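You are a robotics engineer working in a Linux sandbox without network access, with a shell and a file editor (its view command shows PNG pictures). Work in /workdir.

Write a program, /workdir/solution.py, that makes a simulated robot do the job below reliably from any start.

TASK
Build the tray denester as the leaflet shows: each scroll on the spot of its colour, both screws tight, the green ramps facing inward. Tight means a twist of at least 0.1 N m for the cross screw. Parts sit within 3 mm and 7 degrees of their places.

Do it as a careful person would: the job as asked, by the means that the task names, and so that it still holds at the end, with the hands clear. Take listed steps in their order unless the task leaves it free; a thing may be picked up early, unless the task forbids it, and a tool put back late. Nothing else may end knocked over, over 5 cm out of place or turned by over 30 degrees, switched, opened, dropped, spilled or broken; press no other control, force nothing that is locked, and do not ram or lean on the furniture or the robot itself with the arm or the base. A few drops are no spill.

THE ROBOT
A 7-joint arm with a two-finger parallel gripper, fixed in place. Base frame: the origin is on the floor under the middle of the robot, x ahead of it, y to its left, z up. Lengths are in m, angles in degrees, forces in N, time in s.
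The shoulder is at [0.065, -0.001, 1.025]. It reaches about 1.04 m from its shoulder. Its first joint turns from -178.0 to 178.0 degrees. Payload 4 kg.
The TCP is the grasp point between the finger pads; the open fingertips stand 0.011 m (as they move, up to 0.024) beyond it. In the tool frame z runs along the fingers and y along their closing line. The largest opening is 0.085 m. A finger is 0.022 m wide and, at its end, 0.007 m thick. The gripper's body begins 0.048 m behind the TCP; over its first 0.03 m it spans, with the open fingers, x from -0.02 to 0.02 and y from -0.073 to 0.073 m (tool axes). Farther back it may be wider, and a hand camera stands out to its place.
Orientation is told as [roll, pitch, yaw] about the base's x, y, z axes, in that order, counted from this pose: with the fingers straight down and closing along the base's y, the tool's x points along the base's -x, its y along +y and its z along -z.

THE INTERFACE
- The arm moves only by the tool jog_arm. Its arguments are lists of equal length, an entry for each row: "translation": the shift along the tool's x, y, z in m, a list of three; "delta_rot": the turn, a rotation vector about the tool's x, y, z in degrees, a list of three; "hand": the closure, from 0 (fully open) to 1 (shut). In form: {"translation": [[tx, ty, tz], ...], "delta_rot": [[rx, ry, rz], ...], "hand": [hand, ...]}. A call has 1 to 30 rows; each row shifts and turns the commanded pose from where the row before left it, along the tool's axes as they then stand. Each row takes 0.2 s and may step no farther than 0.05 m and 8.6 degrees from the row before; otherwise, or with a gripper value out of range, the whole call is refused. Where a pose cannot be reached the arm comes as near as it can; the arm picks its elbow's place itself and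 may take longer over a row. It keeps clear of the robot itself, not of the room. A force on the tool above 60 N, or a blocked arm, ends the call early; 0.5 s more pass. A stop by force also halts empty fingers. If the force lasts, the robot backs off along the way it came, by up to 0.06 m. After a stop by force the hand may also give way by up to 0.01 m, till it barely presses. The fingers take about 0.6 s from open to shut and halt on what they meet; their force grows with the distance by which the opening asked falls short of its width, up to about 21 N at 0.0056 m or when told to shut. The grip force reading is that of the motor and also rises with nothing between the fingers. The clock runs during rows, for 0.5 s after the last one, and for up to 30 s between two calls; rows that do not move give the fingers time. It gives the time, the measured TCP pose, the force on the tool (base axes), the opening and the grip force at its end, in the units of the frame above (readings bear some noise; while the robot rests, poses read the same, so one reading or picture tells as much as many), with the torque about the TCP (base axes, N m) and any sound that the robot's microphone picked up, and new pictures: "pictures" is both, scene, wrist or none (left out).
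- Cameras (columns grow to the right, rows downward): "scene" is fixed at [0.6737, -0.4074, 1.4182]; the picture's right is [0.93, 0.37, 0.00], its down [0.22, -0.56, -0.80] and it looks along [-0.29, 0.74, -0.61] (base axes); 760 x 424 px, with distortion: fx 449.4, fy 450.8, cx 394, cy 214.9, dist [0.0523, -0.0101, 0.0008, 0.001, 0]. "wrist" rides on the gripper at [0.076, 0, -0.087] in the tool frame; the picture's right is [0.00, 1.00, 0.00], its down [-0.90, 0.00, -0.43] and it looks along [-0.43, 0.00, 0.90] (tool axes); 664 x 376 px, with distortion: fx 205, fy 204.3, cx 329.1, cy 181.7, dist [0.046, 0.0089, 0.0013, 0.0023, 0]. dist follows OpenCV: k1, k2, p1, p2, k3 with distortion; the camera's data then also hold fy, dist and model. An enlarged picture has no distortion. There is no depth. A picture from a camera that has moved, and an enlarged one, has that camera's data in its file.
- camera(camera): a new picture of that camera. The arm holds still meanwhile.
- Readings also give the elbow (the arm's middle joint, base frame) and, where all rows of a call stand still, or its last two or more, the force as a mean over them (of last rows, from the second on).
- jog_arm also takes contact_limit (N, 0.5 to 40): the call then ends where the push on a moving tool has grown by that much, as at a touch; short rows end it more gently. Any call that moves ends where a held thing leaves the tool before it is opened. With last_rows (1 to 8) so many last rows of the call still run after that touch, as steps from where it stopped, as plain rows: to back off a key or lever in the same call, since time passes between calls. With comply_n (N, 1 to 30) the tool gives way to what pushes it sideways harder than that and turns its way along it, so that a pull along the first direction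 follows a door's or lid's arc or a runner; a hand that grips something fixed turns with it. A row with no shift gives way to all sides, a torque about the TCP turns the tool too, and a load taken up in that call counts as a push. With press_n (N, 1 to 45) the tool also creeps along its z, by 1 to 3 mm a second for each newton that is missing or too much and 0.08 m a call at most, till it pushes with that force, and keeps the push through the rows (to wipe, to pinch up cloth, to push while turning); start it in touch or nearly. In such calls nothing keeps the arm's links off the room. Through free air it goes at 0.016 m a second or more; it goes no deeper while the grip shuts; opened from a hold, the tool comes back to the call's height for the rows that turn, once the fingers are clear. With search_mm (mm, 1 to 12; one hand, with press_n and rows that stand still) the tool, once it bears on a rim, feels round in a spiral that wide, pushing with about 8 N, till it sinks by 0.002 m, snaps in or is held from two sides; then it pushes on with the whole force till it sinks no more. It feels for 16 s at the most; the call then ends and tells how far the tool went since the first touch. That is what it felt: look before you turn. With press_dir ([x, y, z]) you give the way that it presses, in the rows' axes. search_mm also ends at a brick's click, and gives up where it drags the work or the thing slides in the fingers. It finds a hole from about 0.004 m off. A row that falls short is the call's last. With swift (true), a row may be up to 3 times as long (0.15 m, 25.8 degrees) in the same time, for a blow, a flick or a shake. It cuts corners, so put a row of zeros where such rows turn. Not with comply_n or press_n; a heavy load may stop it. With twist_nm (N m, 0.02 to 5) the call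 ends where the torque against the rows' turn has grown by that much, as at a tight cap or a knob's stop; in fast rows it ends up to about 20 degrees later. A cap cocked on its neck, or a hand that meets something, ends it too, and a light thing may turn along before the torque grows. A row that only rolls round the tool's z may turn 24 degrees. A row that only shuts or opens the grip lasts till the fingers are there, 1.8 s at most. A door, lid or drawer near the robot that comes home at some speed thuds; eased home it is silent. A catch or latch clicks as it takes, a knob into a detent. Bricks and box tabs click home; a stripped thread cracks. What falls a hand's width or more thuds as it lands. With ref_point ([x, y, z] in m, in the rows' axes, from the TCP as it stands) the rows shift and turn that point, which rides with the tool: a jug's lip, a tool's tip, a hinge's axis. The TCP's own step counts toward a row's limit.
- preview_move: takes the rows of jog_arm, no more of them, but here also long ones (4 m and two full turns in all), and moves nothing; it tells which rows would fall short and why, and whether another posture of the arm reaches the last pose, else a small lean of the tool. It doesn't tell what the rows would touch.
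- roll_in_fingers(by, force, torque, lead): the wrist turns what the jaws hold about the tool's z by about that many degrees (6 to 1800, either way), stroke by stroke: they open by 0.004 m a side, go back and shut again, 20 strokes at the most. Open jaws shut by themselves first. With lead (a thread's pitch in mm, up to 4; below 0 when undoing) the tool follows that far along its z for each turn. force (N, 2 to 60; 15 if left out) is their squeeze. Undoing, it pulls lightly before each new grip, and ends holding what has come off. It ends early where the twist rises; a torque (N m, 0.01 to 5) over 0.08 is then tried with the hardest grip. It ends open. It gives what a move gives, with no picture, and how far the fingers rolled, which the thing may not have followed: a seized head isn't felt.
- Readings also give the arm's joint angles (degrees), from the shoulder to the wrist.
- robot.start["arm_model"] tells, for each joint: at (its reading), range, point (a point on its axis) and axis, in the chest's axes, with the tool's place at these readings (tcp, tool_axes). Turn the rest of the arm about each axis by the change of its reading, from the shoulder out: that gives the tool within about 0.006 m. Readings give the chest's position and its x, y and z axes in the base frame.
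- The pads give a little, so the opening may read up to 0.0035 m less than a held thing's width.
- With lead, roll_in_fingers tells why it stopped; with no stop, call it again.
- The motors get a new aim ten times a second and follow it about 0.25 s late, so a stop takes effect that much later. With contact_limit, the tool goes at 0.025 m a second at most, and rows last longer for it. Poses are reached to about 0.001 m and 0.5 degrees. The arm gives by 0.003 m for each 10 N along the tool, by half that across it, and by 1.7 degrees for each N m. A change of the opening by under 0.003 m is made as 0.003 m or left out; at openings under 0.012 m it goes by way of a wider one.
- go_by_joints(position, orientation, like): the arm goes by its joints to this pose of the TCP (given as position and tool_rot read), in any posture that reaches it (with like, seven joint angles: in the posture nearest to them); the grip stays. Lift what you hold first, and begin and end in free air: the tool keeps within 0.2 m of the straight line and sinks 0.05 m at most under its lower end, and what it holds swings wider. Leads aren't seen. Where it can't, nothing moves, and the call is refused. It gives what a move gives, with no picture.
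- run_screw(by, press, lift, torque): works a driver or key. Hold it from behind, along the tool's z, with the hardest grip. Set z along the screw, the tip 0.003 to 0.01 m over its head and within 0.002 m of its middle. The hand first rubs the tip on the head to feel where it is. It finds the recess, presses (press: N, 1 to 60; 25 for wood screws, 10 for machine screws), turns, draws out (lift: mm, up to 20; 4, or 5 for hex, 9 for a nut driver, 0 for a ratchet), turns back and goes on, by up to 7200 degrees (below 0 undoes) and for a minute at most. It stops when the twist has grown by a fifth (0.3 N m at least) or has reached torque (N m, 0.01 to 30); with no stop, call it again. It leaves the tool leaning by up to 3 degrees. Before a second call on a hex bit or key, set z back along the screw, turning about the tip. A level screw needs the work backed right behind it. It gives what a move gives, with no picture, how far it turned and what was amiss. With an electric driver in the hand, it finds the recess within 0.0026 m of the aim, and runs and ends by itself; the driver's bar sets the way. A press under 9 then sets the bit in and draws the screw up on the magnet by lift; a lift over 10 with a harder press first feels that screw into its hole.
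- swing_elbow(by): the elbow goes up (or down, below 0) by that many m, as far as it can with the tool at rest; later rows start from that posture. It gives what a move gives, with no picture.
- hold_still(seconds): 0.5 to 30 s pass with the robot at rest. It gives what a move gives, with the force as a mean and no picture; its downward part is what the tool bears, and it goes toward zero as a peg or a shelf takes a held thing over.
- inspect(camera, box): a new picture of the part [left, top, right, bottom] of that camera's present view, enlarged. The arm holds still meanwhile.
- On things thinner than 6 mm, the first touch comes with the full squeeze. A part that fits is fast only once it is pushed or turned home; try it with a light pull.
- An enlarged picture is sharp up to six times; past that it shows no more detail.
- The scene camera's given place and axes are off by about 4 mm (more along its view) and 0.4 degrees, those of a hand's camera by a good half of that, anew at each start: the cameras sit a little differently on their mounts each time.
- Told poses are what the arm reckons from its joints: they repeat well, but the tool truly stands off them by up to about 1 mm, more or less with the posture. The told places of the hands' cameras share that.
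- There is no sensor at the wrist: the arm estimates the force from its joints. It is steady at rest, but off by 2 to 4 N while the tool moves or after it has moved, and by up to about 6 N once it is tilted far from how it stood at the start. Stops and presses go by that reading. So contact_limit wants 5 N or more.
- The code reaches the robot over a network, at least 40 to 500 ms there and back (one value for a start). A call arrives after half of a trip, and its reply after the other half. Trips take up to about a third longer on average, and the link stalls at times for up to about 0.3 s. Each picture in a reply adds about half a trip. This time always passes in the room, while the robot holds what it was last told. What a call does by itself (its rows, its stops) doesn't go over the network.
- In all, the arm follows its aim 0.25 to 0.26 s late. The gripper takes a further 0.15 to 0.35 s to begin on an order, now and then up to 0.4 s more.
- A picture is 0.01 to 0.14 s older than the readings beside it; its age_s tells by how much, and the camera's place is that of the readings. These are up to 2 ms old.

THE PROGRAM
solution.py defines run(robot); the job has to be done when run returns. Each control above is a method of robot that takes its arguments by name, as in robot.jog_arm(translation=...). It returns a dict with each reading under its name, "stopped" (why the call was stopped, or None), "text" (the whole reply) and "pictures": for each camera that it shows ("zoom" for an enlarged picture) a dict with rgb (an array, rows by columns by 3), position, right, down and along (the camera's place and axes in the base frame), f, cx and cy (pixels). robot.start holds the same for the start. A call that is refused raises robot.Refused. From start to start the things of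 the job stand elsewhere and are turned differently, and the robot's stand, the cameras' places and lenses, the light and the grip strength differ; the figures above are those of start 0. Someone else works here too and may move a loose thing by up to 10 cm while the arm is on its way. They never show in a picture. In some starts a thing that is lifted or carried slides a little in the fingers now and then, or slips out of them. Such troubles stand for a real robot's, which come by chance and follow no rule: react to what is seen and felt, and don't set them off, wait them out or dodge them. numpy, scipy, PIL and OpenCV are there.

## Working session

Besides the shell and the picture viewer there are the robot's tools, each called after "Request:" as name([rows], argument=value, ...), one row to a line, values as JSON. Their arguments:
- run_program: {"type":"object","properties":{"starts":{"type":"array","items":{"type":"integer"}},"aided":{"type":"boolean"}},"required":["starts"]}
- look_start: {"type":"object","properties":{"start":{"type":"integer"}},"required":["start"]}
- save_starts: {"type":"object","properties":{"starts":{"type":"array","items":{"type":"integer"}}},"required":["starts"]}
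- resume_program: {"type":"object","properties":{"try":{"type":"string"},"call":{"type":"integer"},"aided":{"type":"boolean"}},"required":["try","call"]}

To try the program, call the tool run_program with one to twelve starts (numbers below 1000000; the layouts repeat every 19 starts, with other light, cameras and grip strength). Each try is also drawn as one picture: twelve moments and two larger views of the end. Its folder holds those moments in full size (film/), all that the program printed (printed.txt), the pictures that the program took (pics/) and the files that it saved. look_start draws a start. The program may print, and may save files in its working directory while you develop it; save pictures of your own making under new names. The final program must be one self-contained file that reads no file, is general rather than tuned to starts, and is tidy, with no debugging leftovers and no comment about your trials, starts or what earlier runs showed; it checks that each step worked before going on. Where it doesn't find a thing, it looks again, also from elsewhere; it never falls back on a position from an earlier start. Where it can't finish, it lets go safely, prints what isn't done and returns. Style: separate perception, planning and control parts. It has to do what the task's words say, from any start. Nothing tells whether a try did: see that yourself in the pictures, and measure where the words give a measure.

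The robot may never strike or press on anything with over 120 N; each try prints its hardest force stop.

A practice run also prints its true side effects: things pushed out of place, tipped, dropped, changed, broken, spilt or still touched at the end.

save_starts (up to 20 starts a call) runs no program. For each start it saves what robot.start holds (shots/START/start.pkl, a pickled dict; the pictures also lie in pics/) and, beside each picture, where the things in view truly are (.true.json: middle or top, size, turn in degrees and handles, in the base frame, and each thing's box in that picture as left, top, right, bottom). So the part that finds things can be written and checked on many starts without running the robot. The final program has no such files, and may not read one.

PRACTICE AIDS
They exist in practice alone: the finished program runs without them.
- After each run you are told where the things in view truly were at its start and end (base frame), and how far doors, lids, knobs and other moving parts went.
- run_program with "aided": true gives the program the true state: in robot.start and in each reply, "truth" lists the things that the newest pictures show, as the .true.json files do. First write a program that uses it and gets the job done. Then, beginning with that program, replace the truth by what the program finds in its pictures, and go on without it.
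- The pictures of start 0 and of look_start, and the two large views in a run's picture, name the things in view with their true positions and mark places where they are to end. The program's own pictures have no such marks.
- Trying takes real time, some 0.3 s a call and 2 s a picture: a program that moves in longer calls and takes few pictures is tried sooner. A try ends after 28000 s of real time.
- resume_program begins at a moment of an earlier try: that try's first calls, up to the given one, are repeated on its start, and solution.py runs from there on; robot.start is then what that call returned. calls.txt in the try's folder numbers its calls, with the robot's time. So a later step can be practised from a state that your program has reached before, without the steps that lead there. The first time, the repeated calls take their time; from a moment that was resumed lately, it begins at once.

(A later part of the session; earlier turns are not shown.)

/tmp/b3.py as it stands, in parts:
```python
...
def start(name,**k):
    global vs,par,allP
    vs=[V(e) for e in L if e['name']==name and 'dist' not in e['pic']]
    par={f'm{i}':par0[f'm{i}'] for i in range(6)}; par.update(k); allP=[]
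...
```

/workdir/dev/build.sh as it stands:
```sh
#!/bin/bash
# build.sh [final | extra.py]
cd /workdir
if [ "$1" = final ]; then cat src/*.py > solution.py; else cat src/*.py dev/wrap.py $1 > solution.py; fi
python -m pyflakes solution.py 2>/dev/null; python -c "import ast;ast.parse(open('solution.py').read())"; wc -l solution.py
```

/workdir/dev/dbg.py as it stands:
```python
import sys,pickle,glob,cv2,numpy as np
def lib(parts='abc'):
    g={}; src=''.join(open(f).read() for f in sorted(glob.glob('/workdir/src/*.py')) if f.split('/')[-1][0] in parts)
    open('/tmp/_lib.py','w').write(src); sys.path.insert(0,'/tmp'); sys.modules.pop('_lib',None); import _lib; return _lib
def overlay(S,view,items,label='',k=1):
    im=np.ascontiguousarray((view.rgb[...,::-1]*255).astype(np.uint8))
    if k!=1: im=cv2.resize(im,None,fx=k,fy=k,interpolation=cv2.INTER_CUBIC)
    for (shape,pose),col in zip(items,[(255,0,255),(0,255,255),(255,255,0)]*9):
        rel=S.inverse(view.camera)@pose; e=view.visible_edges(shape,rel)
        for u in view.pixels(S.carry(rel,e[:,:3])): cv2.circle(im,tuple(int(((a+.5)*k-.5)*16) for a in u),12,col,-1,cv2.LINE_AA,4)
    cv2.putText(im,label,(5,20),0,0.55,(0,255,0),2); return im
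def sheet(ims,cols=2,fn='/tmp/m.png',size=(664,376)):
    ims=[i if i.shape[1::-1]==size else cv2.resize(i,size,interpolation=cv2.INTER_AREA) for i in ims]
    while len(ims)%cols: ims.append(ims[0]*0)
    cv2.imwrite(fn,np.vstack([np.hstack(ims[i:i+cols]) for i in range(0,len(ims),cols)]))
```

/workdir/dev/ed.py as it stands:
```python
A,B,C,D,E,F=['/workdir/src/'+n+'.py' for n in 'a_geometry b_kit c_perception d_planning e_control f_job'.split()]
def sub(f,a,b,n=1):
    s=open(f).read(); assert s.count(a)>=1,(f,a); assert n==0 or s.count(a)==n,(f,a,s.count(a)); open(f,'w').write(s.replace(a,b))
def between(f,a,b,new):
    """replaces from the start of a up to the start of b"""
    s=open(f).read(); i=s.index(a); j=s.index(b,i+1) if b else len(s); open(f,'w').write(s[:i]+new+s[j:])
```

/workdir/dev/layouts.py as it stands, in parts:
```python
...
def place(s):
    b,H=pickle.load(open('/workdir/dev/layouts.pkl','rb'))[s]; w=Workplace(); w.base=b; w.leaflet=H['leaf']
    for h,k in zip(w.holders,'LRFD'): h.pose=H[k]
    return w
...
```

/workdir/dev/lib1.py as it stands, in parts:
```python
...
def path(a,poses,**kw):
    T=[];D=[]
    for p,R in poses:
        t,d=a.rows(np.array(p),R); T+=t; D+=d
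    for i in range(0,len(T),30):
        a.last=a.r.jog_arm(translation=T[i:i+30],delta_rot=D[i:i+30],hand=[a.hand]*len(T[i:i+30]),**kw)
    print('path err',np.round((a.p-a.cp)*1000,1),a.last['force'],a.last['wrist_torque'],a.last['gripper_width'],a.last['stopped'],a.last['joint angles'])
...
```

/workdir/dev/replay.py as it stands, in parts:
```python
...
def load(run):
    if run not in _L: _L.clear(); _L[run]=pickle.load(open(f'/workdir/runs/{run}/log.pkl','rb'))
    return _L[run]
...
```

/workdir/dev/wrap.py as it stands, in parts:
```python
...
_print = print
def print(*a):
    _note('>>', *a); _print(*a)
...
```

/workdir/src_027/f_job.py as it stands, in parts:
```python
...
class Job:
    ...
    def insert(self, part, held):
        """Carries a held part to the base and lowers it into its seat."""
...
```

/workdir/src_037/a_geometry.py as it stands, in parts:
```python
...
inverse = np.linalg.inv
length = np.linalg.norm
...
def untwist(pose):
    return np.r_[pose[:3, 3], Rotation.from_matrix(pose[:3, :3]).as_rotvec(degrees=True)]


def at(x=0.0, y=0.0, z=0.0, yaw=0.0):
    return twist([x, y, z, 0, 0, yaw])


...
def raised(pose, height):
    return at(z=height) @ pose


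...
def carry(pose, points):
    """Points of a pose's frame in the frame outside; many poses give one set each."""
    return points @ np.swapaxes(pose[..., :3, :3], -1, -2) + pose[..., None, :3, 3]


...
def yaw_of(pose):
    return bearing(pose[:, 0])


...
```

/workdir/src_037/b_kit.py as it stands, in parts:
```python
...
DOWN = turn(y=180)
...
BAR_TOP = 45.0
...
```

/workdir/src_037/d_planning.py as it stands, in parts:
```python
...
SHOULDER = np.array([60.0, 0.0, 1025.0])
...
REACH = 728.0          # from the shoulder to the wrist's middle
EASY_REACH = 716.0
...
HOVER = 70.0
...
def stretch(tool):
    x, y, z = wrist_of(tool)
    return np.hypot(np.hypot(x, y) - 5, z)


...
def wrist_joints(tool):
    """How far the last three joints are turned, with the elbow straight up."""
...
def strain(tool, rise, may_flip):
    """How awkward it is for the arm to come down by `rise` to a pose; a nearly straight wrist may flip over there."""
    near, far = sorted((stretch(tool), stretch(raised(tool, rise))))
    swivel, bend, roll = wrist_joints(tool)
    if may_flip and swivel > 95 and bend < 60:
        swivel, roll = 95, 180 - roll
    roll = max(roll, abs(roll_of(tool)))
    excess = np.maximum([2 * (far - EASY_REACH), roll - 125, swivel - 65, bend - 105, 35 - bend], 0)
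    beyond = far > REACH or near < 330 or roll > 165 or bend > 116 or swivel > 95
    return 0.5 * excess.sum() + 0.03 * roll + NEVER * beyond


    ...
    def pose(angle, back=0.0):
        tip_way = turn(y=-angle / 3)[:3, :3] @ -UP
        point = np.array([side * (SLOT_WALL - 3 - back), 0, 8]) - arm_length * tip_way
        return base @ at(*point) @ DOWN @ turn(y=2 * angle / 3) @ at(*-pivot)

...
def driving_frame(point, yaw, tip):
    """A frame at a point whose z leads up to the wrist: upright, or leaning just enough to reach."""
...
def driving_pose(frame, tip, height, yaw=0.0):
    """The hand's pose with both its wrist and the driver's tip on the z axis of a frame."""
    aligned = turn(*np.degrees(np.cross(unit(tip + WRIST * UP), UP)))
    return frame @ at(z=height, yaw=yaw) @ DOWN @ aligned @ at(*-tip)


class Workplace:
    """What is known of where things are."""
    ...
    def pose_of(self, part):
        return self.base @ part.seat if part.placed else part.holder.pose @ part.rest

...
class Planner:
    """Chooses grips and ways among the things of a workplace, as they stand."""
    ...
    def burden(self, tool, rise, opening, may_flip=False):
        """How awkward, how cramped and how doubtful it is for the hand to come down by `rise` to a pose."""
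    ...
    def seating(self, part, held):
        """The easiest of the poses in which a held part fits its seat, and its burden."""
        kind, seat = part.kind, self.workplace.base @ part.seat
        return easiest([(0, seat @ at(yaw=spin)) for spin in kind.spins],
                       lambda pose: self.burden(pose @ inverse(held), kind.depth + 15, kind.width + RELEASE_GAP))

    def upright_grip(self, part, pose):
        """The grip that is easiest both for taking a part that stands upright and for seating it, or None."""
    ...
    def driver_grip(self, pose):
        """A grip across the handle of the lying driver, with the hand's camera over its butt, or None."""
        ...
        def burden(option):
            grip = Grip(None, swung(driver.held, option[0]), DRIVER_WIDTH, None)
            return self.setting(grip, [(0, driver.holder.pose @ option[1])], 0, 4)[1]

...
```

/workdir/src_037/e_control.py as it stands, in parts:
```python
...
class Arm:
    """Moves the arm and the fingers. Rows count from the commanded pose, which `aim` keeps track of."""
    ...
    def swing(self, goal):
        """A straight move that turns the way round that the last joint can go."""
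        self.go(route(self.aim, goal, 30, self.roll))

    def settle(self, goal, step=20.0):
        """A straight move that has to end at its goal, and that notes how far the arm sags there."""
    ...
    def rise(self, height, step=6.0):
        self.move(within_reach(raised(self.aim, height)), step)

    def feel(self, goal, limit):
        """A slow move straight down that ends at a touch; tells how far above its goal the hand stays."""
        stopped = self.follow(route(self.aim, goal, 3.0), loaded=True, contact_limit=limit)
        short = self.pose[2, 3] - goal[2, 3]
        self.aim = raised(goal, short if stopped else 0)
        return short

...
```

View /tmp/m.png

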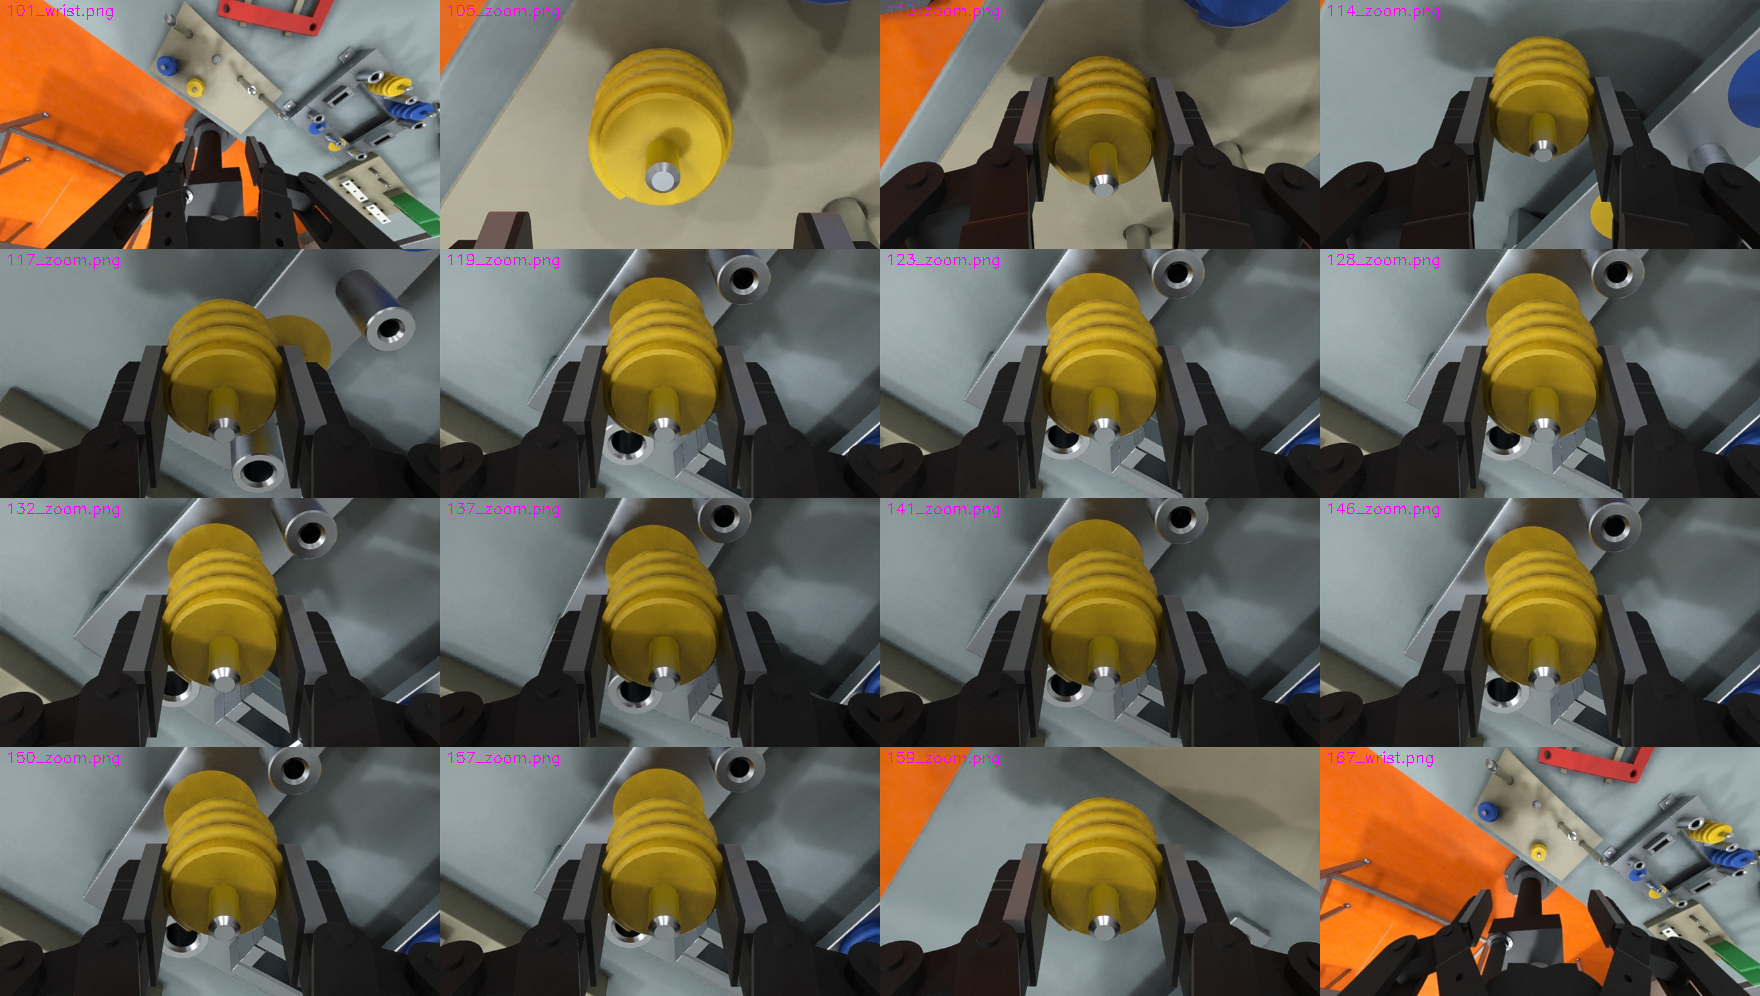

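```bash
cd /workdir && cat runs/037_start101/pics/119_zoom.json; echo; sed -n 1,40p dev/ov.py; grep -n -A40 "== PART 2" runs/038_start101/log.txt | cut -c1-200 | head -50; tail -2 runs/038_start101/log.txt | cut -c1-300
```

```text
{"position": [0.329, 0.3726, 0.9161], "right": [0.1794, 0.9837, 0.0067], "down": [0.9002, -0.1669, 0.4023], "along": [0.3968, -0.0662, -0.9155], "f": 606.5, "cx": 327.4, "cy": 81.9, "age_s": 0.078}
import sys,glob; sys.path.insert(0,'/workdir/dev')
from dbg import *
S=lib("abc")
def load(run): return pickle.load(open(glob.glob(f'/workdir/runs/{run}*')[0]+'/log.pkl','rb'))
def shape(n): return S.SCROLLS[n.lower()].shape if n in('BLUE','YELLOW') else getattr(S,n)
def view(e):
    p=dict(e['pic']); p['rgb']=cv2.imdecode(p['jpg'],1); v=S.View(p)
    if e['fits']: f=e['fits'][0]; v.camera,v.tool,v.opening=f[4],f[5],f[6]
    return v
if __name__=='__main__':
    L=load(sys.argv[1]); ims=[]
    for i in sys.argv[3:]:
        e=L[int(i.rstrip('r'))]; v=view(e); f=max(e['fits'],key=lambda f:f[2]) if e['fits'] and i[-1]!='r' else None
        ims.append(overlay(S,v,[(shape(f[0]),f[1])] if f else [],i+(' %.2f'%f[2] if f else '')))
    c=int(sys.argv[2]); sheet(ims,c,size={1:(664,376),2:(664,376),3:(560,317)}.get(c,(440,249)))
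77:== PART 2 yellow scroll call 76
78-77 t185  open_to<find [437.7, 507.6, 851.0] [0.1, 0.0, -10.4] w48.6 F [1.0, -0.5, -1.1] j [-12, 57, 11, 69, 110]   
79-78 t189  go<travel [115.4, 525.0, 982.3] [0.0, 0.1, -96.2] w48.6 F [1.2, -1.3, -1.4] j [3, 73, -1, 73, 1]   
80-   fit sight BOARD pic 30 sup 0.94 d [-2.3, -6.5, -0.0, 0.0, 0.0, -0.1] at [118.0, 549.1, 739.4]
81-80 t192  open_to<pick [115.4, 525.0, 982.3] [0.0, 0.1, -96.1] w48.6 F [1.5, -1.0, -1.5] j [3, 73, -1, 73, 1]   
82-81 t196  go<travel [70.2, 548.2, 858.0] [0.1, -0.3, -9.5] w48.6 F [-0.7, 0.1, -1.0] j [-15, 79, 12, 58, 72]   
83-   fit look_at YELLOW pic 31 sup 0.04 d [6.2, 0.8, -0.0, 0.0, -0.0, -0.0] at [75.2, 543.5, 759.4]
84-83 t202  go<travel [115.1, 524.3, 982.1] [-0.1, 0.3, -96.1] w48.6 F [0.0, -0.7, -0.3] j [3, 74, -1, 73, 1]   
85-   fit sight BOARD pic 32 sup 0.96 d [-4.3, -4.3, -0.0, 0.0, 0.0, -0.1] at [118.2, 549.1, 739.4]
86-   fit sight BOARD pic 32 sup 0.15 d [10.5, 7.2, -0.0, 0.0, -0.0, -6.4] at [114.4, 661.0, 739.4]
87->> The yellow scroll: it isn't where it was.
88-   Tz 0.0
89-86 t206  go<move [115.5, 523.8, 1022.4] [-0.1, 0.3, -96.1] w48.6 F [1.4, -1.7, -2.0] j [2, 69, -1, 79, 1]   
90-87 t208  open_to<search [115.6, 525.0, 1022.7] [0.1, 0.0, -96.1] w85.1 F [-0.7, -0.4, -2.4] j [2, 68, -1, 80, 1]   
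91-88 t210  go<travel [115.5, 524.5, 982.8] [0.1, 0.1, -96.0] w85.1 F [-0.1, -0.3, -0.8] j [4, 74, -2, 73, 1]   
92-   fit sight BOARD pic 33 sup 0.95 d [-4.7, -4.0, 0.0, -0.0, -0.0, 0.0] at [118.1, 549.6, 739.4]
93-   fit sight BOARD pic 33 sup 0.12 d [10.1, 7.0, -0.0, 0.0, -0.0, -6.2] at [114.1, 660.7, 739.4]
94-90 t217  go<travel [527.9, 155.2, 982.4] [-0.1, 0.0, -161.6] w85.1 F [1.5, 1.5, -0.5] j [28, 82, -14, 72, 12]   
95-   fit sight BOARD pic 34 sup 0.89 d [-0.5, -6.8, -0.0, 0.0, -0.0, 0.0] at [551.8, 161.7, 739.4]
96-92 t224  go<travel [122.9, 520.8, 954.0] [-0.2, 0.1, 154.2] w85.1 F [1.2, 0.1, -0.8] j [29, 78, -17, 70, -95]   
97-94 t229  go<travel [70.9, 607.0, 954.1] [0.1, 0.0, -91.0] w85.1 F [0.2, -1.9, -0.4] j [1, 55, 0, 79, 0]   
98-96 t235  go<travel [15.0, 522.8, 953.4] [0.1, -0.1, 23.8] w85.1 F [1.0, -0.5, -1.6] j [-26, 77, 16, 70, 96]   
99-   REC yellow scroll pic 35 r135 0.85 [136, 486, 785] ax[0.03, 0.03, 1.0] off2 ; 0.85 [136, 486, 784] ax[-0.0, 0.04, 1.0] off1
100-98 t270  go<travel [99.8, 487.9, 953.9] [0.2, 0.2, -95.1] w85.1 F [1.6, -0.2, 0.4] j [2, 85, 0, 65, 0]   
101-99 t274  go<travel [185.3, 452.0, 953.8] [-0.1, 0.0, 145.9] w85.1 F [-0.4, 0.8, -1.3] j [32, 90, -16, 65, -93]   
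102-101 t280  go<travel [145.1, 544.7, 953.5] [0.2, 0.0, -99.0] w85.1 F [1.4, -0.4, -1.2] j [2, 71, -1, 71, 1]   
103-103 t285  go<travel [78.3, 468.6, 953.7] [0.1, -0.2, 16.4] w85.1 F [1.1, 0.5, -2.7] j [-26, 89, 14, 65, 96]   
104-   REC yellow scroll pic 38 r34 0.88 [137, 487, 783] ax[-0.01, -0.01, 1.0] off1 ; 0.88 [137, 487, 784] ax[0.02, -0.03, 1.0] off1
105-   fit with_spin YELLOW pic 40 sup 0.69 d [-0.3, 0.1, 0.0, 0.0, -0.0, 0.0] at [137.7, 487.2, 759.7]
106-   fit with_spin YELLOW pic 40 sup 0.78 d [-0.4, -0.3, -0.0, -0.0, 0.0, 0.0] at [137.4, 487.6, 759.7]
107-   fit with_spin YELLOW pic 40 sup 0.68 d [-0.3, 0.3, 0.0, -0.0, -0.0, 0.0] at [137.8, 487.1, 759.7]
108-105 t311  open_to<pick [78.4, 468.6, 953.5] [0.1, -0.2, 16.3] w48.3 F [1.4, 0.4, -2.6] j [-26, 89, 14, 65, 96]   
109-106 t316  go<travel [137.3, 486.5, 857.4] [0.7, 0.2, -77.9] w48.3 F [0.9, 0.7, 0.7] j [-2, 93, 2, 50, 18]   
110-   fit look_at YELLOW pic 41 sup 0.94 d [0.6, 0.2, -0.1, -0.2, 0.0, -0.0] at [138.0, 486.8, 759.6]
111-108 t318  go<move [138.0, 486.1, 823.0] [0.2, 0.1, -77.9] w48.3 F [1.9, 0.3, 0.6] j [-2, 94, 2, 45, 19]   
112-109 t321  feel<grasp [137.9, 486.1, 787.2] [0.2, 0.2, -77.9] w48.3 F [0.9, 0.3, 0.3] j [-1, 96, 1, 40, 20]   
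113-110 t323  open_to<close_on [137.9, 486.2, 787.3] [0.2, 0.2, -77.9] w35.3 F [0.5, 0.6, -0.4] j [-1, 96, 1, 40, 20]   
114-111 t324  go<move [138.0, 486.1, 795.4] [0.2, 0.2, -77.9] w35.3 F [1.0, 1.0, -1.6] j [-1, 96, 1, 41, 20]   
115-   held bring yellow scroll pic 42 sup 0.86 d [-0.2, 0.2, -0.3, 0.0, -0.0, -0.0] at [138.3, 486.6, 767.9]
116-113 t341  bring<lower_into [327.6, 336.6, 791.7] [0.2, 0.3, -79.8] w35.3 F [1.3, -0.1, -1.2] j [-4, 108, 4, 33, 44]   
117-   held bring yellow scroll pic 43 sup 0.84 d [-0.3, 0.2, -0.2, 0.0, -0.0, -0.0] at [328.0, 337.0, 764.1]
568 t1574  go<travel [404.5, 414.8, 1012.1] [-0.1, 0.2, -129.8] w33.1 F [0.8, -0.2, -0.4] j [-10, 67, 5, 79, -3]   
base [420.739, 434.383, 769.399, -0.001, 0.0, -45.491] mount [75.428, -1.389, -86.716, -19.815, -19.782, 88.554]
```

```bash
cd /workdir && python - <<'E'
import cv2,glob,numpy as np
fs=sorted(glob.glob('/workdir/runs/037_start101/pics/*.png'))
fs=[f for f in fs if int(f.split('/')[-1][:3]) in (74,77,84,92) or 170<=int(f.split('/')[-1][:3])<=250][:20]
ims=[]
for f in fs:
    im=cv2.resize(cv2.imread(f),(440,249)); cv2.putText(im,f.split('/')[-1],(5,15),0,0.5,(255,0,255),1); ims.append(im)
while len(ims)%4: ims.append(ims[0]*0)
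cv2.imwrite('/tmp/m2.png',np.vstack([np.hstack(ims[i:i+4]) for i in range(0,len(ims),4)]))
E
```

```text
(no output)
```

View /tmp/m2.png

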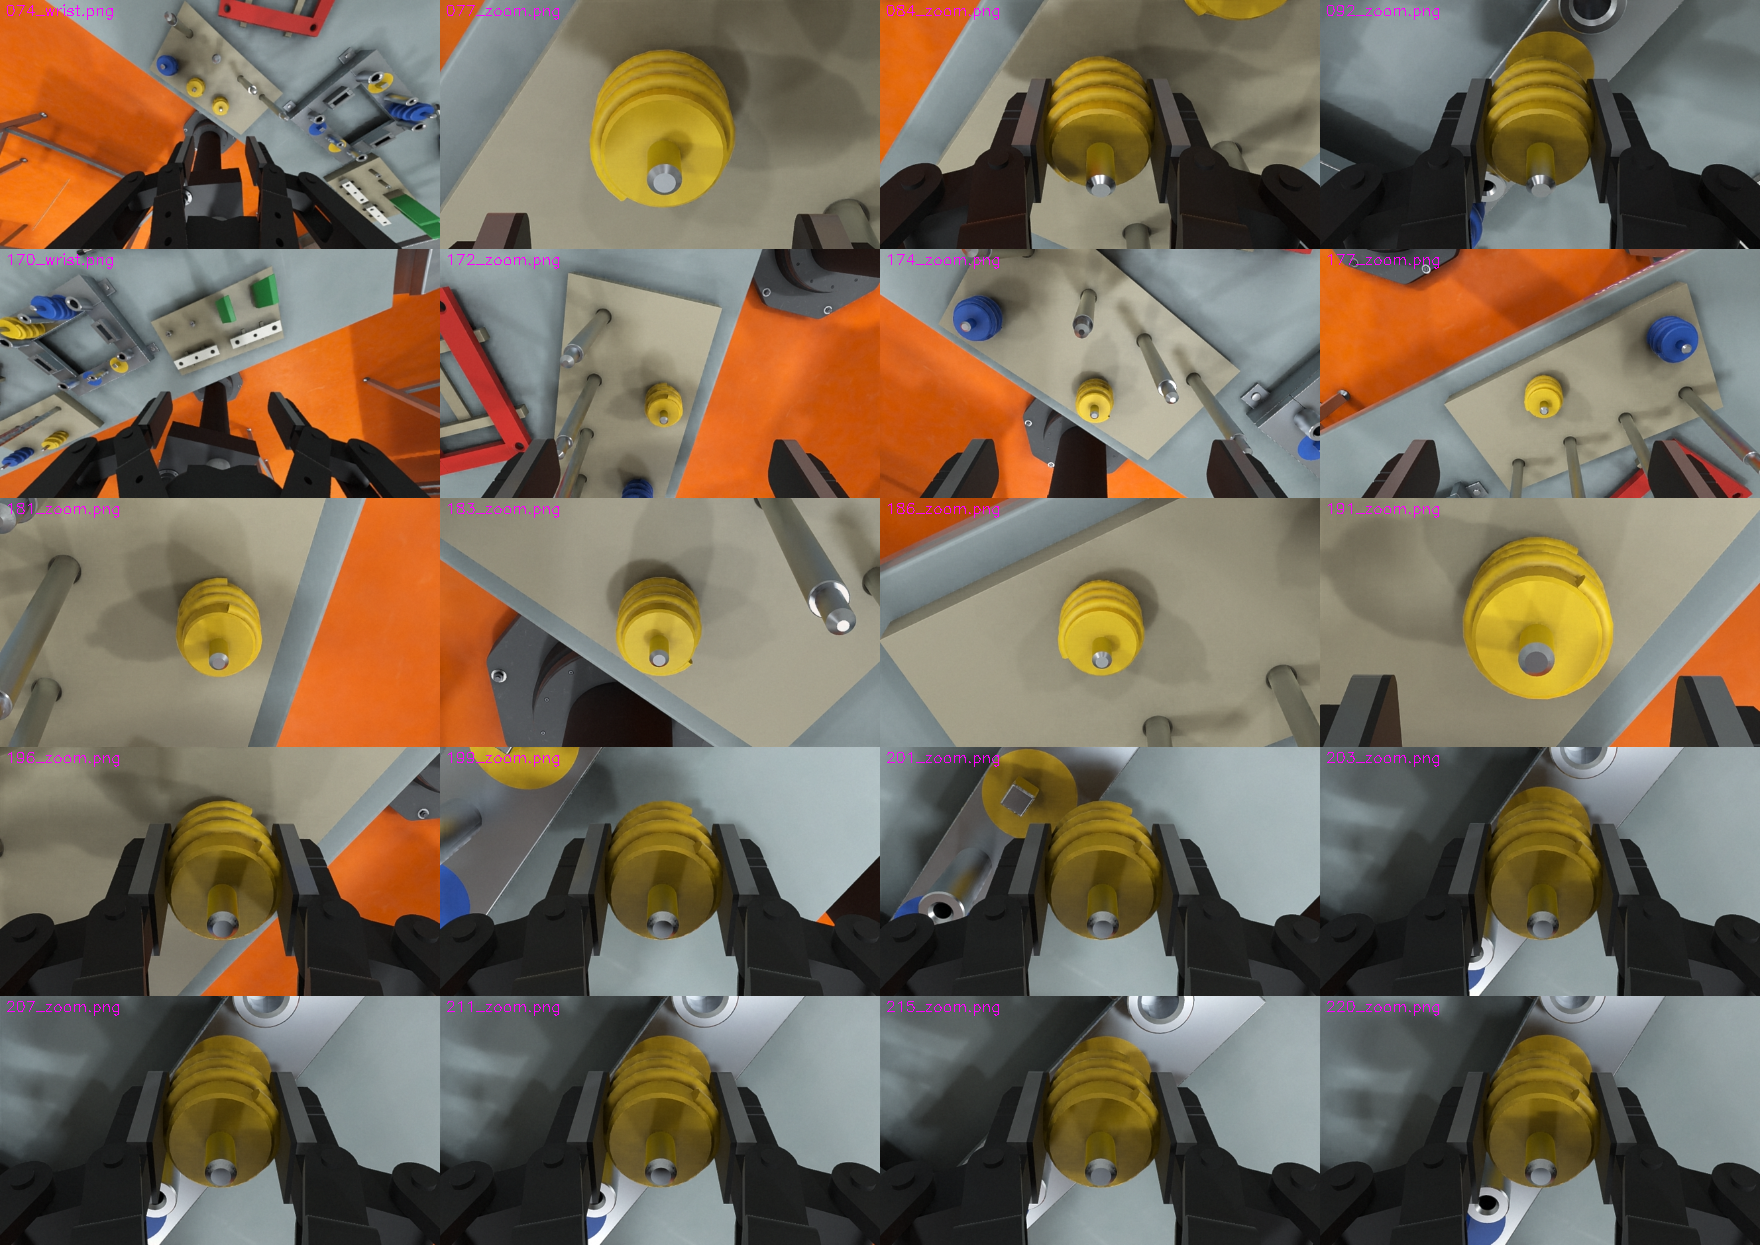

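```bash
cd /workdir && cat > dev/tries.py <<'E'
import sys,re,glob,collections
C=collections.defaultdict(collections.Counter)
for f in sorted(sum([glob.glob(f'/workdir/runs/{r}*/log.txt') for r in sys.argv[1:]],[])):
    part=None;n=0;rec=False;slid=False
    def flush(ok):
        global n,slid
        if n:
            C[(part.split()[-1],rec)][n if ok else -n]+=1
            if n>2: print(f.split('/')[-2],part,'rec' if rec else '','tries',n,ok,line)
        n=0
    for line,l in enumerate(open(f)):
        if l.startswith('== PART'): part=' '.join(l.split()[2:-2]); rec=False
        elif 'REC' in l: rec=True
        elif 'feel<lower_into' in l: n+=1
        elif 'release' in l or 'roll_in' in l: flush(True)
        elif l.startswith('>>'): flush(False)
for k in sorted(C): print(k,dict(sorted(C[k].items())))
E
python dev/tries.py 027 028 029 030 031 032 033 034 036 038
```

```text
Traceback (most recent call last):
  File "/workdir/dev/tries.py", line 15, in <module>
    elif 'release' in l or 'roll_in' in l: flush(True)
                                           ~~~~~^^^^^^
  File "/workdir/dev/tries.py", line 8, in flush
    C[(part.split()[-1],rec)][n if ok else -n]+=1
       ^^^^^^^^^^
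AttributeError: 'NoneType' object has no attribute 'split'
```

```bash
cd /workdir && sed -i 's/part=None;n=0/part="? ?";n=0/' dev/tries.py && python dev/tries.py 030 031 032 033 034 036 038
```

```text
030_start20 13 guide rod rec tries 7 True 897
030_start26 8 end guide rec tries 3 True 545
030_start26 9 end guide  tries 4 True 581
031_start44 9 end guide  tries 14 False 604
031_start44 11 guide rod rec tries 14 False 824
031_start45 12 guide rod  tries 3 True 464
031_start50 8 end guide rec tries 3 True 569
031_start51 12 guide rod  tries 4 True 483
032_start55 3 blue scroll  tries 5 True 147
032_start61 6 cross screw  tries 8 False 238
032_start62 1 yellow scroll  tries 8 False 119
036_start88 12 guide rod  tries 3 True 635
('bar', False) {1: 126}
('bar', True) {1: 6}
('frame', False) {1: 49}
('frame', True) {1: 1}
('guide', False) {-14: 1, -2: 1, 1: 100, 2: 2, 4: 1}
('guide', True) {1: 14, 3: 2}
('rod', False) {1: 199, 2: 1, 3: 2, 4: 1}
('rod', True) {-14: 1, 1: 4, 2: 1, 7: 1}
('screw', False) {-8: 1, 1: 124}
('screw', True) {1: 5}
('scroll', False) {-8: 1, 1: 242, 2: 6, 5: 1}
('scroll', True) {1: 23, 2: 2}
```

```bash
cd /workdir && cat dev/layouts.py dev/plan_test.py; python - <<'E'
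import sys; sys.path.insert(0,'/workdir/dev')
from layouts import *
for s in range(19):
    w=place(s); I=inverse(w.base)
    f=lambda p:'(%4.0f %4.0f %4.0f)'%(*(I@p)[:2,3],yaw_of(I@p))
    print('%2d'%s,'robot',f(np.eye(4)),*[f(h.pose) for h in w.holders],'leaf',f(w.leaflet))
E
```

```text
import sys,json,pickle,os,glob; sys.path.insert(0,'/workdir/dev')
from dbg import lib
S=lib('abcd')
from _lib import *
def make():
    out={}
    for s in range(19):
        st=pickle.load(open(f'/workdir/shots/{s}/start.pkl','rb')); v=View(st['pictures']['scene'])
        T=[t for f in glob.glob(f'/workdir/shots/{s}/pics/*.true.json') for t in json.load(open(f))['things']]
        b=spot(v,BASE_PATTERN,at(60,0,740),900,range(0,180,2),4)[0][0]
        if b[:3,1]@(b[:3,3]-SHOULDER)<0: b=b@at(yaw=180)
        b=at(*b[:2,3],770,round(yaw_of(b)/45)*45)
        def P(t): 
            y=t['yaw']; y=yaw_of(b)+(y-yaw_of(b)+90)%180-90
            return at(t['centre'][0]*1000,t['centre'][1]*1000,740,y)
        H={}
        for t in T:
            if t['name']=='parts board': H['L' if t['size'][2]<0.03 else 'R']=P(t)
            if t['name']=='top frame': H['F']=P(t)
            if 'driver' in t['name']: H['D']=P(t)
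        for key,name,y in(('R','bearing bar',35),('R','end guide',-35),('L','guide rod',-35),('L','scroll',35)):
            c={tuple(t['centre']):t for t in T if name in t['name']}
            if key not in H and len(c)==(2 if key=='R' else 4):
                p=P(list(c.values())[0]); p[:2,3]=np.mean(list(c),0)[:2]*1000; H[key]=p@at(x=-60*(name=='end guide'),y=y)
        print(s,untwist(b).round()[[0,1,5]],{k:untwist(inverse(b)@p).round()[[0,1,5]].tolist() for k,p in sorted(H.items())})
        for k,d in(('L',at(-300,-48,-30)),('R',at(300,-48,-30)),('F',at(-290,130,-30)),('D',at(350,20,-30,-10))): H.setdefault(k,b@d)
        H['leaf']=find_leaflet([v],raised(b,-30)); print('   leaf',untwist(inverse(b)@H['leaf']).round()[[0,1,5]]); out[s]=(b,H)
    pickle.dump(out,open('/workdir/dev/layouts.pkl','wb'))
def place(s):
    b,H=pickle.load(open('/workdir/dev/layouts.pkl','rb'))[s]; w=Workplace(); w.base=b; w.leaflet=H['leaf']
    for h,k in zip(w.holders,'LRFD'): h.pose=H[k]
    return w
if __name__=='__main__': make()
import sys,time; sys.path.insert(0,'/workdir/dev')
from layouts import *
for s in map(int,sys.argv[1:]):
    w=place(s); out=[]; t=time.time()
    for p in w.parts:
        if p.kind is GUIDES and p is w.parts[8]:
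            d=w.driver; pl=Planner(w,d); g=pl.driver_grip(w.pose_of(d))
            out.append('DRV '+('NONE' if g is None else 'l%.0f c%.0f s%.0f'%(pl.lack(g.tool,g.opening),pl.burden(g.tool,40,g.opening),slant_of(g.held))))
        pl=Planner(w,p); pose=w.pose_of(p); g=pl.upright_grip(p,pose)
        if g is None: out.append(p.kind.name[:5]+' NONE'); p.placed=True; continue
        lack=min(length((pose@h-g.tool)[:3]) for h,_ in p.kind.grips)
        c=pl.burden(g.tool,HOVER,g.opening); p.held=g.held; pl=Planner(w); seat,c2=pl.seating(p,g.held)
        if lack>0.5 or c>20 or c2>20 or g.opening-g.width<12: out.append('%s l%.0f g%.0f c%.0f/%.0f'%(p.kind.name.split()[-1][:3],lack,g.opening-g.width,c,c2))
        p.held=None; p.placed=True
    print(s,'%.0fs'%(time.time()-t),' | '.join(out),flush=True)
 0 robot ( -48 -648   45) (-302 -108    0) ( 291 -113   -6) (-304   61   -8) ( 350   20  -10) leaf ( -40  166    3)
 1 robot (  56 -660   90) (-349 -133    4) ( 347  -99    3) (-315   93  -15) ( 350   20  -10) leaf (  48  174   -3)
 2 robot ( -45 -611   45) (-345 -139    1) ( 286 -138    1) (-264   56   -5) ( 350   20  -10) leaf ( -72  206   -9)
 3 robot ( -99 -501   45) (-296 -114   -8) ( 287 -104  -11) (-322   98   28) ( 350   20  -10) leaf (  96  110    0)
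 4 robot ( -42 -552   45) (-310  -94    0) ( 301 -104  -12) (-257   68    1) ( 350   20  -10) leaf (  32  222   12)
 5 robot (-139 -546   45) (-338 -115   -2) ( 316 -103   -7) (-244   57    4) ( 350   20  -10) leaf (  40  166    0)
 6 robot (   3 -602   45) (-302 -131    1) ( 278  -98   -5) (-325   61   28) ( 350   20  -10) leaf (   0  230   -6)
 7 robot ( -88 -563   45) (-274 -120    1) ( 346 -102   -5) (-311   83   18) ( 350   20  -10) leaf (  72  214   15)
 8 robot (-133 -653   45) (-272 -125    5) ( 330 -115    6) (-310   57   10) ( 350   20  -10) leaf (  -0  198   -9)
 9 robot ( -93 -546   45) (-288 -103   -8) ( 324 -119    2) (-302  153  -31) ( 350   20  -10) leaf (  56  222   -3)
10 robot ( -96 -554   45) (-345 -134    1) ( 344 -103   -7) (-317   67  -23) ( 350   20  -10) leaf ( -16  206    6)
11 robot ( -79 -662   45) (-301 -126   -7) ( 329 -104   -4) (-242  185   31) ( 350   20  -10) leaf (  88  158  -21)
12 robot (  17 -611   45) (-298 -113    0) ( 350  -93    3) (-258  112   -1) ( 350   20  -10) leaf ( 120  174    3)
13 robot ( -88 -608   45) (-294 -107    1) ( 301 -128   -5) (-266  100    1) ( 350   20  -10) leaf (-120  230   -3)
14 robot ( -11 -600   45) (-338 -118    4) ( 320 -123    0) (-325   79    7) ( 252   -1   -1) leaf (  32  174   -6)
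15 robot ( -48 -659   45) (-353 -115    9) ( 292  -99   -8) (-307   78    2) ( 350   20  -10) leaf (  88  150  -12)
16 robot (   6 -651   45) (-303 -103    6) ( 320 -110   -4) (-298  122   17) ( 350   20  -10) leaf (  56  174   -9)
17 robot ( -88 -602   45) (-333 -104    1) ( 325 -123   -4) (-277  148   30) ( 350   20  -10) leaf ( 104  182   -3)
18 robot ( -37 -648   45) (-317 -107   -6) ( 334  -96   12) (-315  104  -11) ( 350   20  -10) leaf ( 104  174   -9)
```

```bash
cd /workdir && cat > dev/stand_test.py <<'E'
import sys,time; sys.path.insert(0,'/workdir/dev')
from layouts import *
rng=np.random.default_rng(int(sys.argv[1]))
for k in range(int(sys.argv[2])):
    src=[place(int(s)) for s in rng.integers(0,19,5)]
    lat=rng.choice([-190,-140,-90,-40,10,60,110]); dist=rng.choice([455,505,555,605,655,655]); face=rng.choice([45,90,135])
    base=raised(inverse(at(lat,-dist,0,face)),770); w=Workplace(); w.base=base
    for i in range(3): w.holders[i].pose=base@inverse(src[i].base)@src[i].holders[i].pose
    w.holders[3].pose=base@at(rng.uniform(240,300),rng.uniform(0,60),-30,rng.uniform(-30,30))
    w.leaflet=base@inverse(src[2].base)@src[2].leaflet
    out=[]; t=time.time()
    for p in w.parts:
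        if p is w.parts[8]:
            d=w.driver; pl=Planner(w,d); g=pl.driver_grip(w.pose_of(d))
            if g is None: out.append('DRV NONE')
            tip=np.array([0,0,170.]); foot=carry(base,np.array([[0,64,BAR_TOP]]))[0]
            if stretch(driving_pose(driving_frame(foot,0,tip),tip,14))>REACH: out.append('DRIVE FAR')
        pl=Planner(w,p); pose=w.pose_of(p); g=pl.upright_grip(p,pose)
        if g is None: out.append(p.kind.name.split()[-1]+' NONE r%.0f'%length(pose[:2,3])); p.placed=True; continue
        c=pl.burden(g.tool,HOVER,g.opening); p.held=g.held; pl=Planner(w); seat,c2=pl.seating(p,g.held)
        if c>40 or c2>40: out.append('%s c%.0f/%.0f'%(p.kind.name.split()[-1][:3],c,c2))
        p.held=None; p.placed=True
    print(lat,dist,face,'%.0fs'%(time.time()-t),' | '.join(out),flush=True)
E
timeout 570 python dev/stand_test.py 1 70 | sort -k2,2n -k1,1n
```

```text
-140 455 135 2s scroll NONE r290 | scroll NONE r319 | scroll NONE r358
-140 455 135 2s scroll NONE r331 | scroll NONE r355
-140 455 45 2s scroll NONE r336
-90 455 90 2s scroll NONE r331
10 455 45 2s 
10 455 90 2s 
60 455 90 2s 
110 455 45 2s 
110 455 45 2s 
110 455 90 2s bar NONE r334
-140 505 45 2s 
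-140 505 45 2s 
-140 505 90 2s 
-90 505 135 2s 
-40 505 45 2s 
-40 505 90 2s 
10 505 135 2s 
60 505 45 2s 
110 505 135 2s 
110 505 90 2s 
-190 555 135 2s 
-190 555 45 2s 
-190 555 90 2s 
-140 555 45 2s 
-140 555 45 2s 
-140 555 90 2s 
-140 555 90 2s 
-90 555 45 2s 
-40 555 90 2s 
10 555 90 2s 
60 555 135 2s 
60 555 45 2s 
-190 605 135 2s screw NONE r720 | guide NONE r813
-190 605 45 2s DRV NONE
-190 605 90 2s 
-90 605 135 2s 
-90 605 45 2s 
-40 605 135 2s 
-40 605 135 2s 
-40 605 45 2s 
10 605 90 2s 
10 605 90 2s 
60 605 90 2s 
-190 655 135 2s bar NONE r765 | screw NONE r727 | screw NONE r754 | guide NONE r835
-190 655 135 2s bar NONE r766 | screw NONE r747 | guide NONE r835
-190 655 135 2s bar NONE r790 | screw NONE r741 | screw NONE r771 | guide NONE r813 | guide NONE r859
-190 655 45 2s 
-140 655 135 2s 
-140 655 135 2s 
-140 655 135 2s 
-140 655 135 2s guide NONE r799
-140 655 90 2s 
-90 655 135 2s 
-90 655 90 2s 
-90 655 90 2s 
-90 655 90 2s 
-40 655 45 2s 
-40 655 90 2s 
10 655 45 2s 
10 655 45 2s 
10 655 45 2s 
60 655 135 2s 
60 655 45 2s 
60 655 90 2s 
60 655 90 2s 
60 655 90 2s 
110 655 135 2s 
110 655 45 2s 
110 655 90 2s 
110 655 90 2s 
```

```bash
cd /workdir && python - <<'E'
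import pickle
st=pickle.load(open('shots/0/start.pkl','rb'))
m=st['arm_model']
print([ (j['range']) for j in m['joints']] if 'joints' in m else m)
E
cat > dev/x_near.py <<'E'

def run(robot):
    arm = Arm(robot)
    for r in (330, 310, 295, 280):
        for yaw in (180, 100, 260):
            top = at(*SHOULDER[:2], 860, 130) @ at(x=r, yaw=yaw) @ DOWN
            try:
                arm.swing(top)
                low = raised(top, -72)
                arm.settle(raised(low, 36)); s = arm.feel(low, 10)
                _print(r, yaw, 'stretch %.0f' % stretch(low), 'model', np.round(wrist_joints(low)), 'short %.1f' % s, np.round(untwist(inverse(low) @ arm.pose), 1), np.round(arm.reading['joint angles']), 't%.0f' % arm.reading['time'])
                arm.rise(72)
            except Trouble as t:
                _print(r, yaw, t, np.round(arm.reading['joint angles']))
E
dev/build.sh dev/x_near.py
```

```text
{'at': [82.08, 21.25, -3.75, 86.76, 1.41, 72.01, 94.0], 'range': [[-175.0, 175.0], [-126.0, 126.0], [-175.0, 175.0], [2.0, 145.0], [-175.0, 175.0], [-117.0, 117.0], [-175.0, 175.0]], 'point': [[0.06, 0.0, -0.1284], [0.0653, -0.0007, 0.0], [0.0821, 0.0739, 0.1961], [0.0863, 0.1499, 0.3923], [0.0937, 0.3482, 0.3282], [0.1006, 0.4488, 0.2955], [0.1003, 0.4488, 0.128]], 'axis': [[0.0, 0.0, 1.0], [-0.9905, 0.1378, 0.0], [-0.05, -0.359, -0.932], [-0.9967, 0.0772, 0.0237], [-0.0661, -0.9489, 0.3084], [-0.9976, 0.0696, 0.0003], [0.0003, -0.0004, 1.0]], 'slides': [False, False, False, False, False, False, False], 'tcp': [0.1003, 0.4489, -0.014], 'tool_axes': [[-1.0, -0.0002, 0.0003], [-0.0002, 1.0, 0.0004], [-0.0003, 0.0004, -1.0]]}
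2436 solution.py
```

Request:
run_program(starts=[0], aided=true)

```text
start 0: the program ran to its end; ended at 114 s after 48 calls; force stops 0; side effects: none; picture: runs/039_start0/film.png
truly, at the start (base frame, m): blue scroll middle [0.107, 0.606, 0.784], turned -45.0 degrees; blue scroll middle [0.248, 0.467, 0.784], turned -45.0 degrees; yellow scroll middle [0.154, 0.56, 0.784], turned -45.0 degrees; yellow scroll middle [0.201, 0.513, 0.784], turned -45.0 degrees; guide rod middle [0.156, 0.656, 0.813], turned -45.0 degrees; guide rod middle [0.203, 0.61, 0.813], turned -45.0 degrees; guide rod middle [0.25, 0.563, 0.813], turned -45.0 degrees; guide rod middle [0.297, 0.517, 0.813], turned -45.0 degrees; bearing bar middle [0.547, 0.17, 0.772], turned -51.0 degrees; end guide middle [0.66, 0.141, 0.795], turned -51.0 degrees; bearing bar middle [0.634, 0.063, 0.772], turned -51.0 degrees; end guide middle [0.704, 0.087, 0.795], turned -51.0 degrees; top frame middle [0.32, 0.682, 0.757], turned -53.0 degrees; cross screw middle [0.581, 0.238, 0.771], turned -51.0 degrees; cross screw middle [0.616, 0.196, 0.771], turned -51.0 degrees; parts board middle [0.202, 0.561, 0.75], turned -45.0 degrees
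truly, at the end (base frame, m): blue scroll middle [0.107, 0.606, 0.784], turned -45.0 degrees; blue scroll middle [0.248, 0.467, 0.784], turned -45.0 degrees; yellow scroll middle [0.154, 0.56, 0.784], turned -45.0 degrees; yellow scroll middle [0.201, 0.513, 0.784], turned -45.0 degrees; guide rod middle [0.156, 0.656, 0.813], turned -45.0 degrees; guide rod middle [0.203, 0.61, 0.813], turned -45.0 degrees; guide rod middle [0.25, 0.563, 0.813], turned -45.0 degrees; guide rod middle [0.297, 0.517, 0.813], turned -45.0 degrees; bearing bar middle [0.547, 0.17, 0.772], turned -51.0 degrees; end guide middle [0.66, 0.141, 0.795], turned -51.0 degrees; bearing bar middle [0.634, 0.063, 0.772], turned -51.0 degrees; end guide middle [0.704, 0.087, 0.795], turned -51.0 degrees; top frame middle [0.32, 0.682, 0.757], turned -53.0 degrees; cross screw middle [0.581, 0.238, 0.771], turned -51.0 degrees; cross screw middle [0.616, 0.196, 0.771], turned -51.0 degrees
330 180 stretch 333 model [ 0. 22.  0.] short 0.6 [ 0.4 -0.6 -0.6  0.  -0.1  0.2] [ 93.  43. -53. 126.  58.  40. -58.] t11
330 100 stretch 333 model [ 0. 22. 80.] short -0.7 [ 0.1 -0.3  0.7  0.1 -0.1 -0.2] [  93.   43.  -53.  126.   58.   40. -138.] t22
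330 260 stretch 333 model [ 0. 22. 80.] short 0.5 [ 0.5  0.2 -0.5  0.1  0.2 -0. ] [ 83.  72. -87. 126.  77.  77.   3.] t35
310 180 stretch 313 model [ 0. 20.  0.] short 0.2 [-0.1 -0.4 -0.2 -0.1 -0.1 -0.1] [ 84.  56. -72. 130.  71.  57. -73.] t46
310 100 stretch 313 model [ 0. 20. 80.] short -0.8 [-0.5 -0.2  0.8 -0.  -0.  -0. ] [  91.   44.  -57.  130.   62.   41. -144.] t58
310 260 stretch 313 model [ 0. 20. 80.] short 0.3 [-0.1 -0.1 -0.3  0.   0.2 -0.1] [ 82.  74. -90. 130.  78.  80.  -1.] t71
295 180 stretch 299 model [ 0. 18.  0.] short -0.3 [ 0.4  0.3  0.3 -0.1 -0.1 -0.2] [ 83.  58. -76. 132.  73.  60. -76.] t82
295 100 the arm doesn't get there [  78.   41.  -78.  128.   52.   55. -109.]
295 260 the arm doesn't get there [  79.   66. -100.  128.   66.   83.   -1.]
280 180 the arm doesn't get there [ 77.  59. -95. 129.  62.  75. -37.]
280 100 the arm doesn't get there [ 77.  59. -95. 129.  62.  75. -37.]
280 260 the arm doesn't get there [ 76.  50. -88. 130.  59.  65. -13.]
```

```bash
cd /workdir && python - <<'E'
import sys; sys.path.insert(0,'/workdir/dev')
from ed import *
sub(D,'''    excess = np.maximum([2 * (far - EASY_REACH), roll - 125, swivel - 65, bend - 105, 35 - bend], 0)
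    beyond = far > REACH or near < 330 or''','''    excess = np.maximum([2 * (far - EASY_REACH), 4 * (330 - near), roll - 125, swivel - 65, bend - 105, 35 - bend], 0)
    beyond = far > REACH or near < 312 or''')
E
dev/build.sh dev/x_trace.py; timeout 300 python dev/stand_test.py 1 70 | sort -k2,2n -k1,1n | grep -E "NONE|FAR|c[0-9]"
```

```text
2445 solution.py
-140 455 135 2s scr c51/8 | scr c53/21
-140 455 135 2s scroll NONE r290 | scroll NONE r319 | scroll NONE r358
-90 455 90 2s scroll NONE r331
110 455 90 2s bar c46/2
-190 605 135 2s screw NONE r720 | guide NONE r813
-190 605 45 2s DRV NONE
-190 655 135 2s bar NONE r765 | screw NONE r727 | screw NONE r754 | guide NONE r835
-190 655 135 2s bar NONE r766 | screw NONE r747 | guide NONE r835
-190 655 135 2s bar NONE r790 | screw NONE r741 | screw NONE r771 | guide NONE r813 | guide NONE r859
-140 655 135 2s guide NONE r799
```

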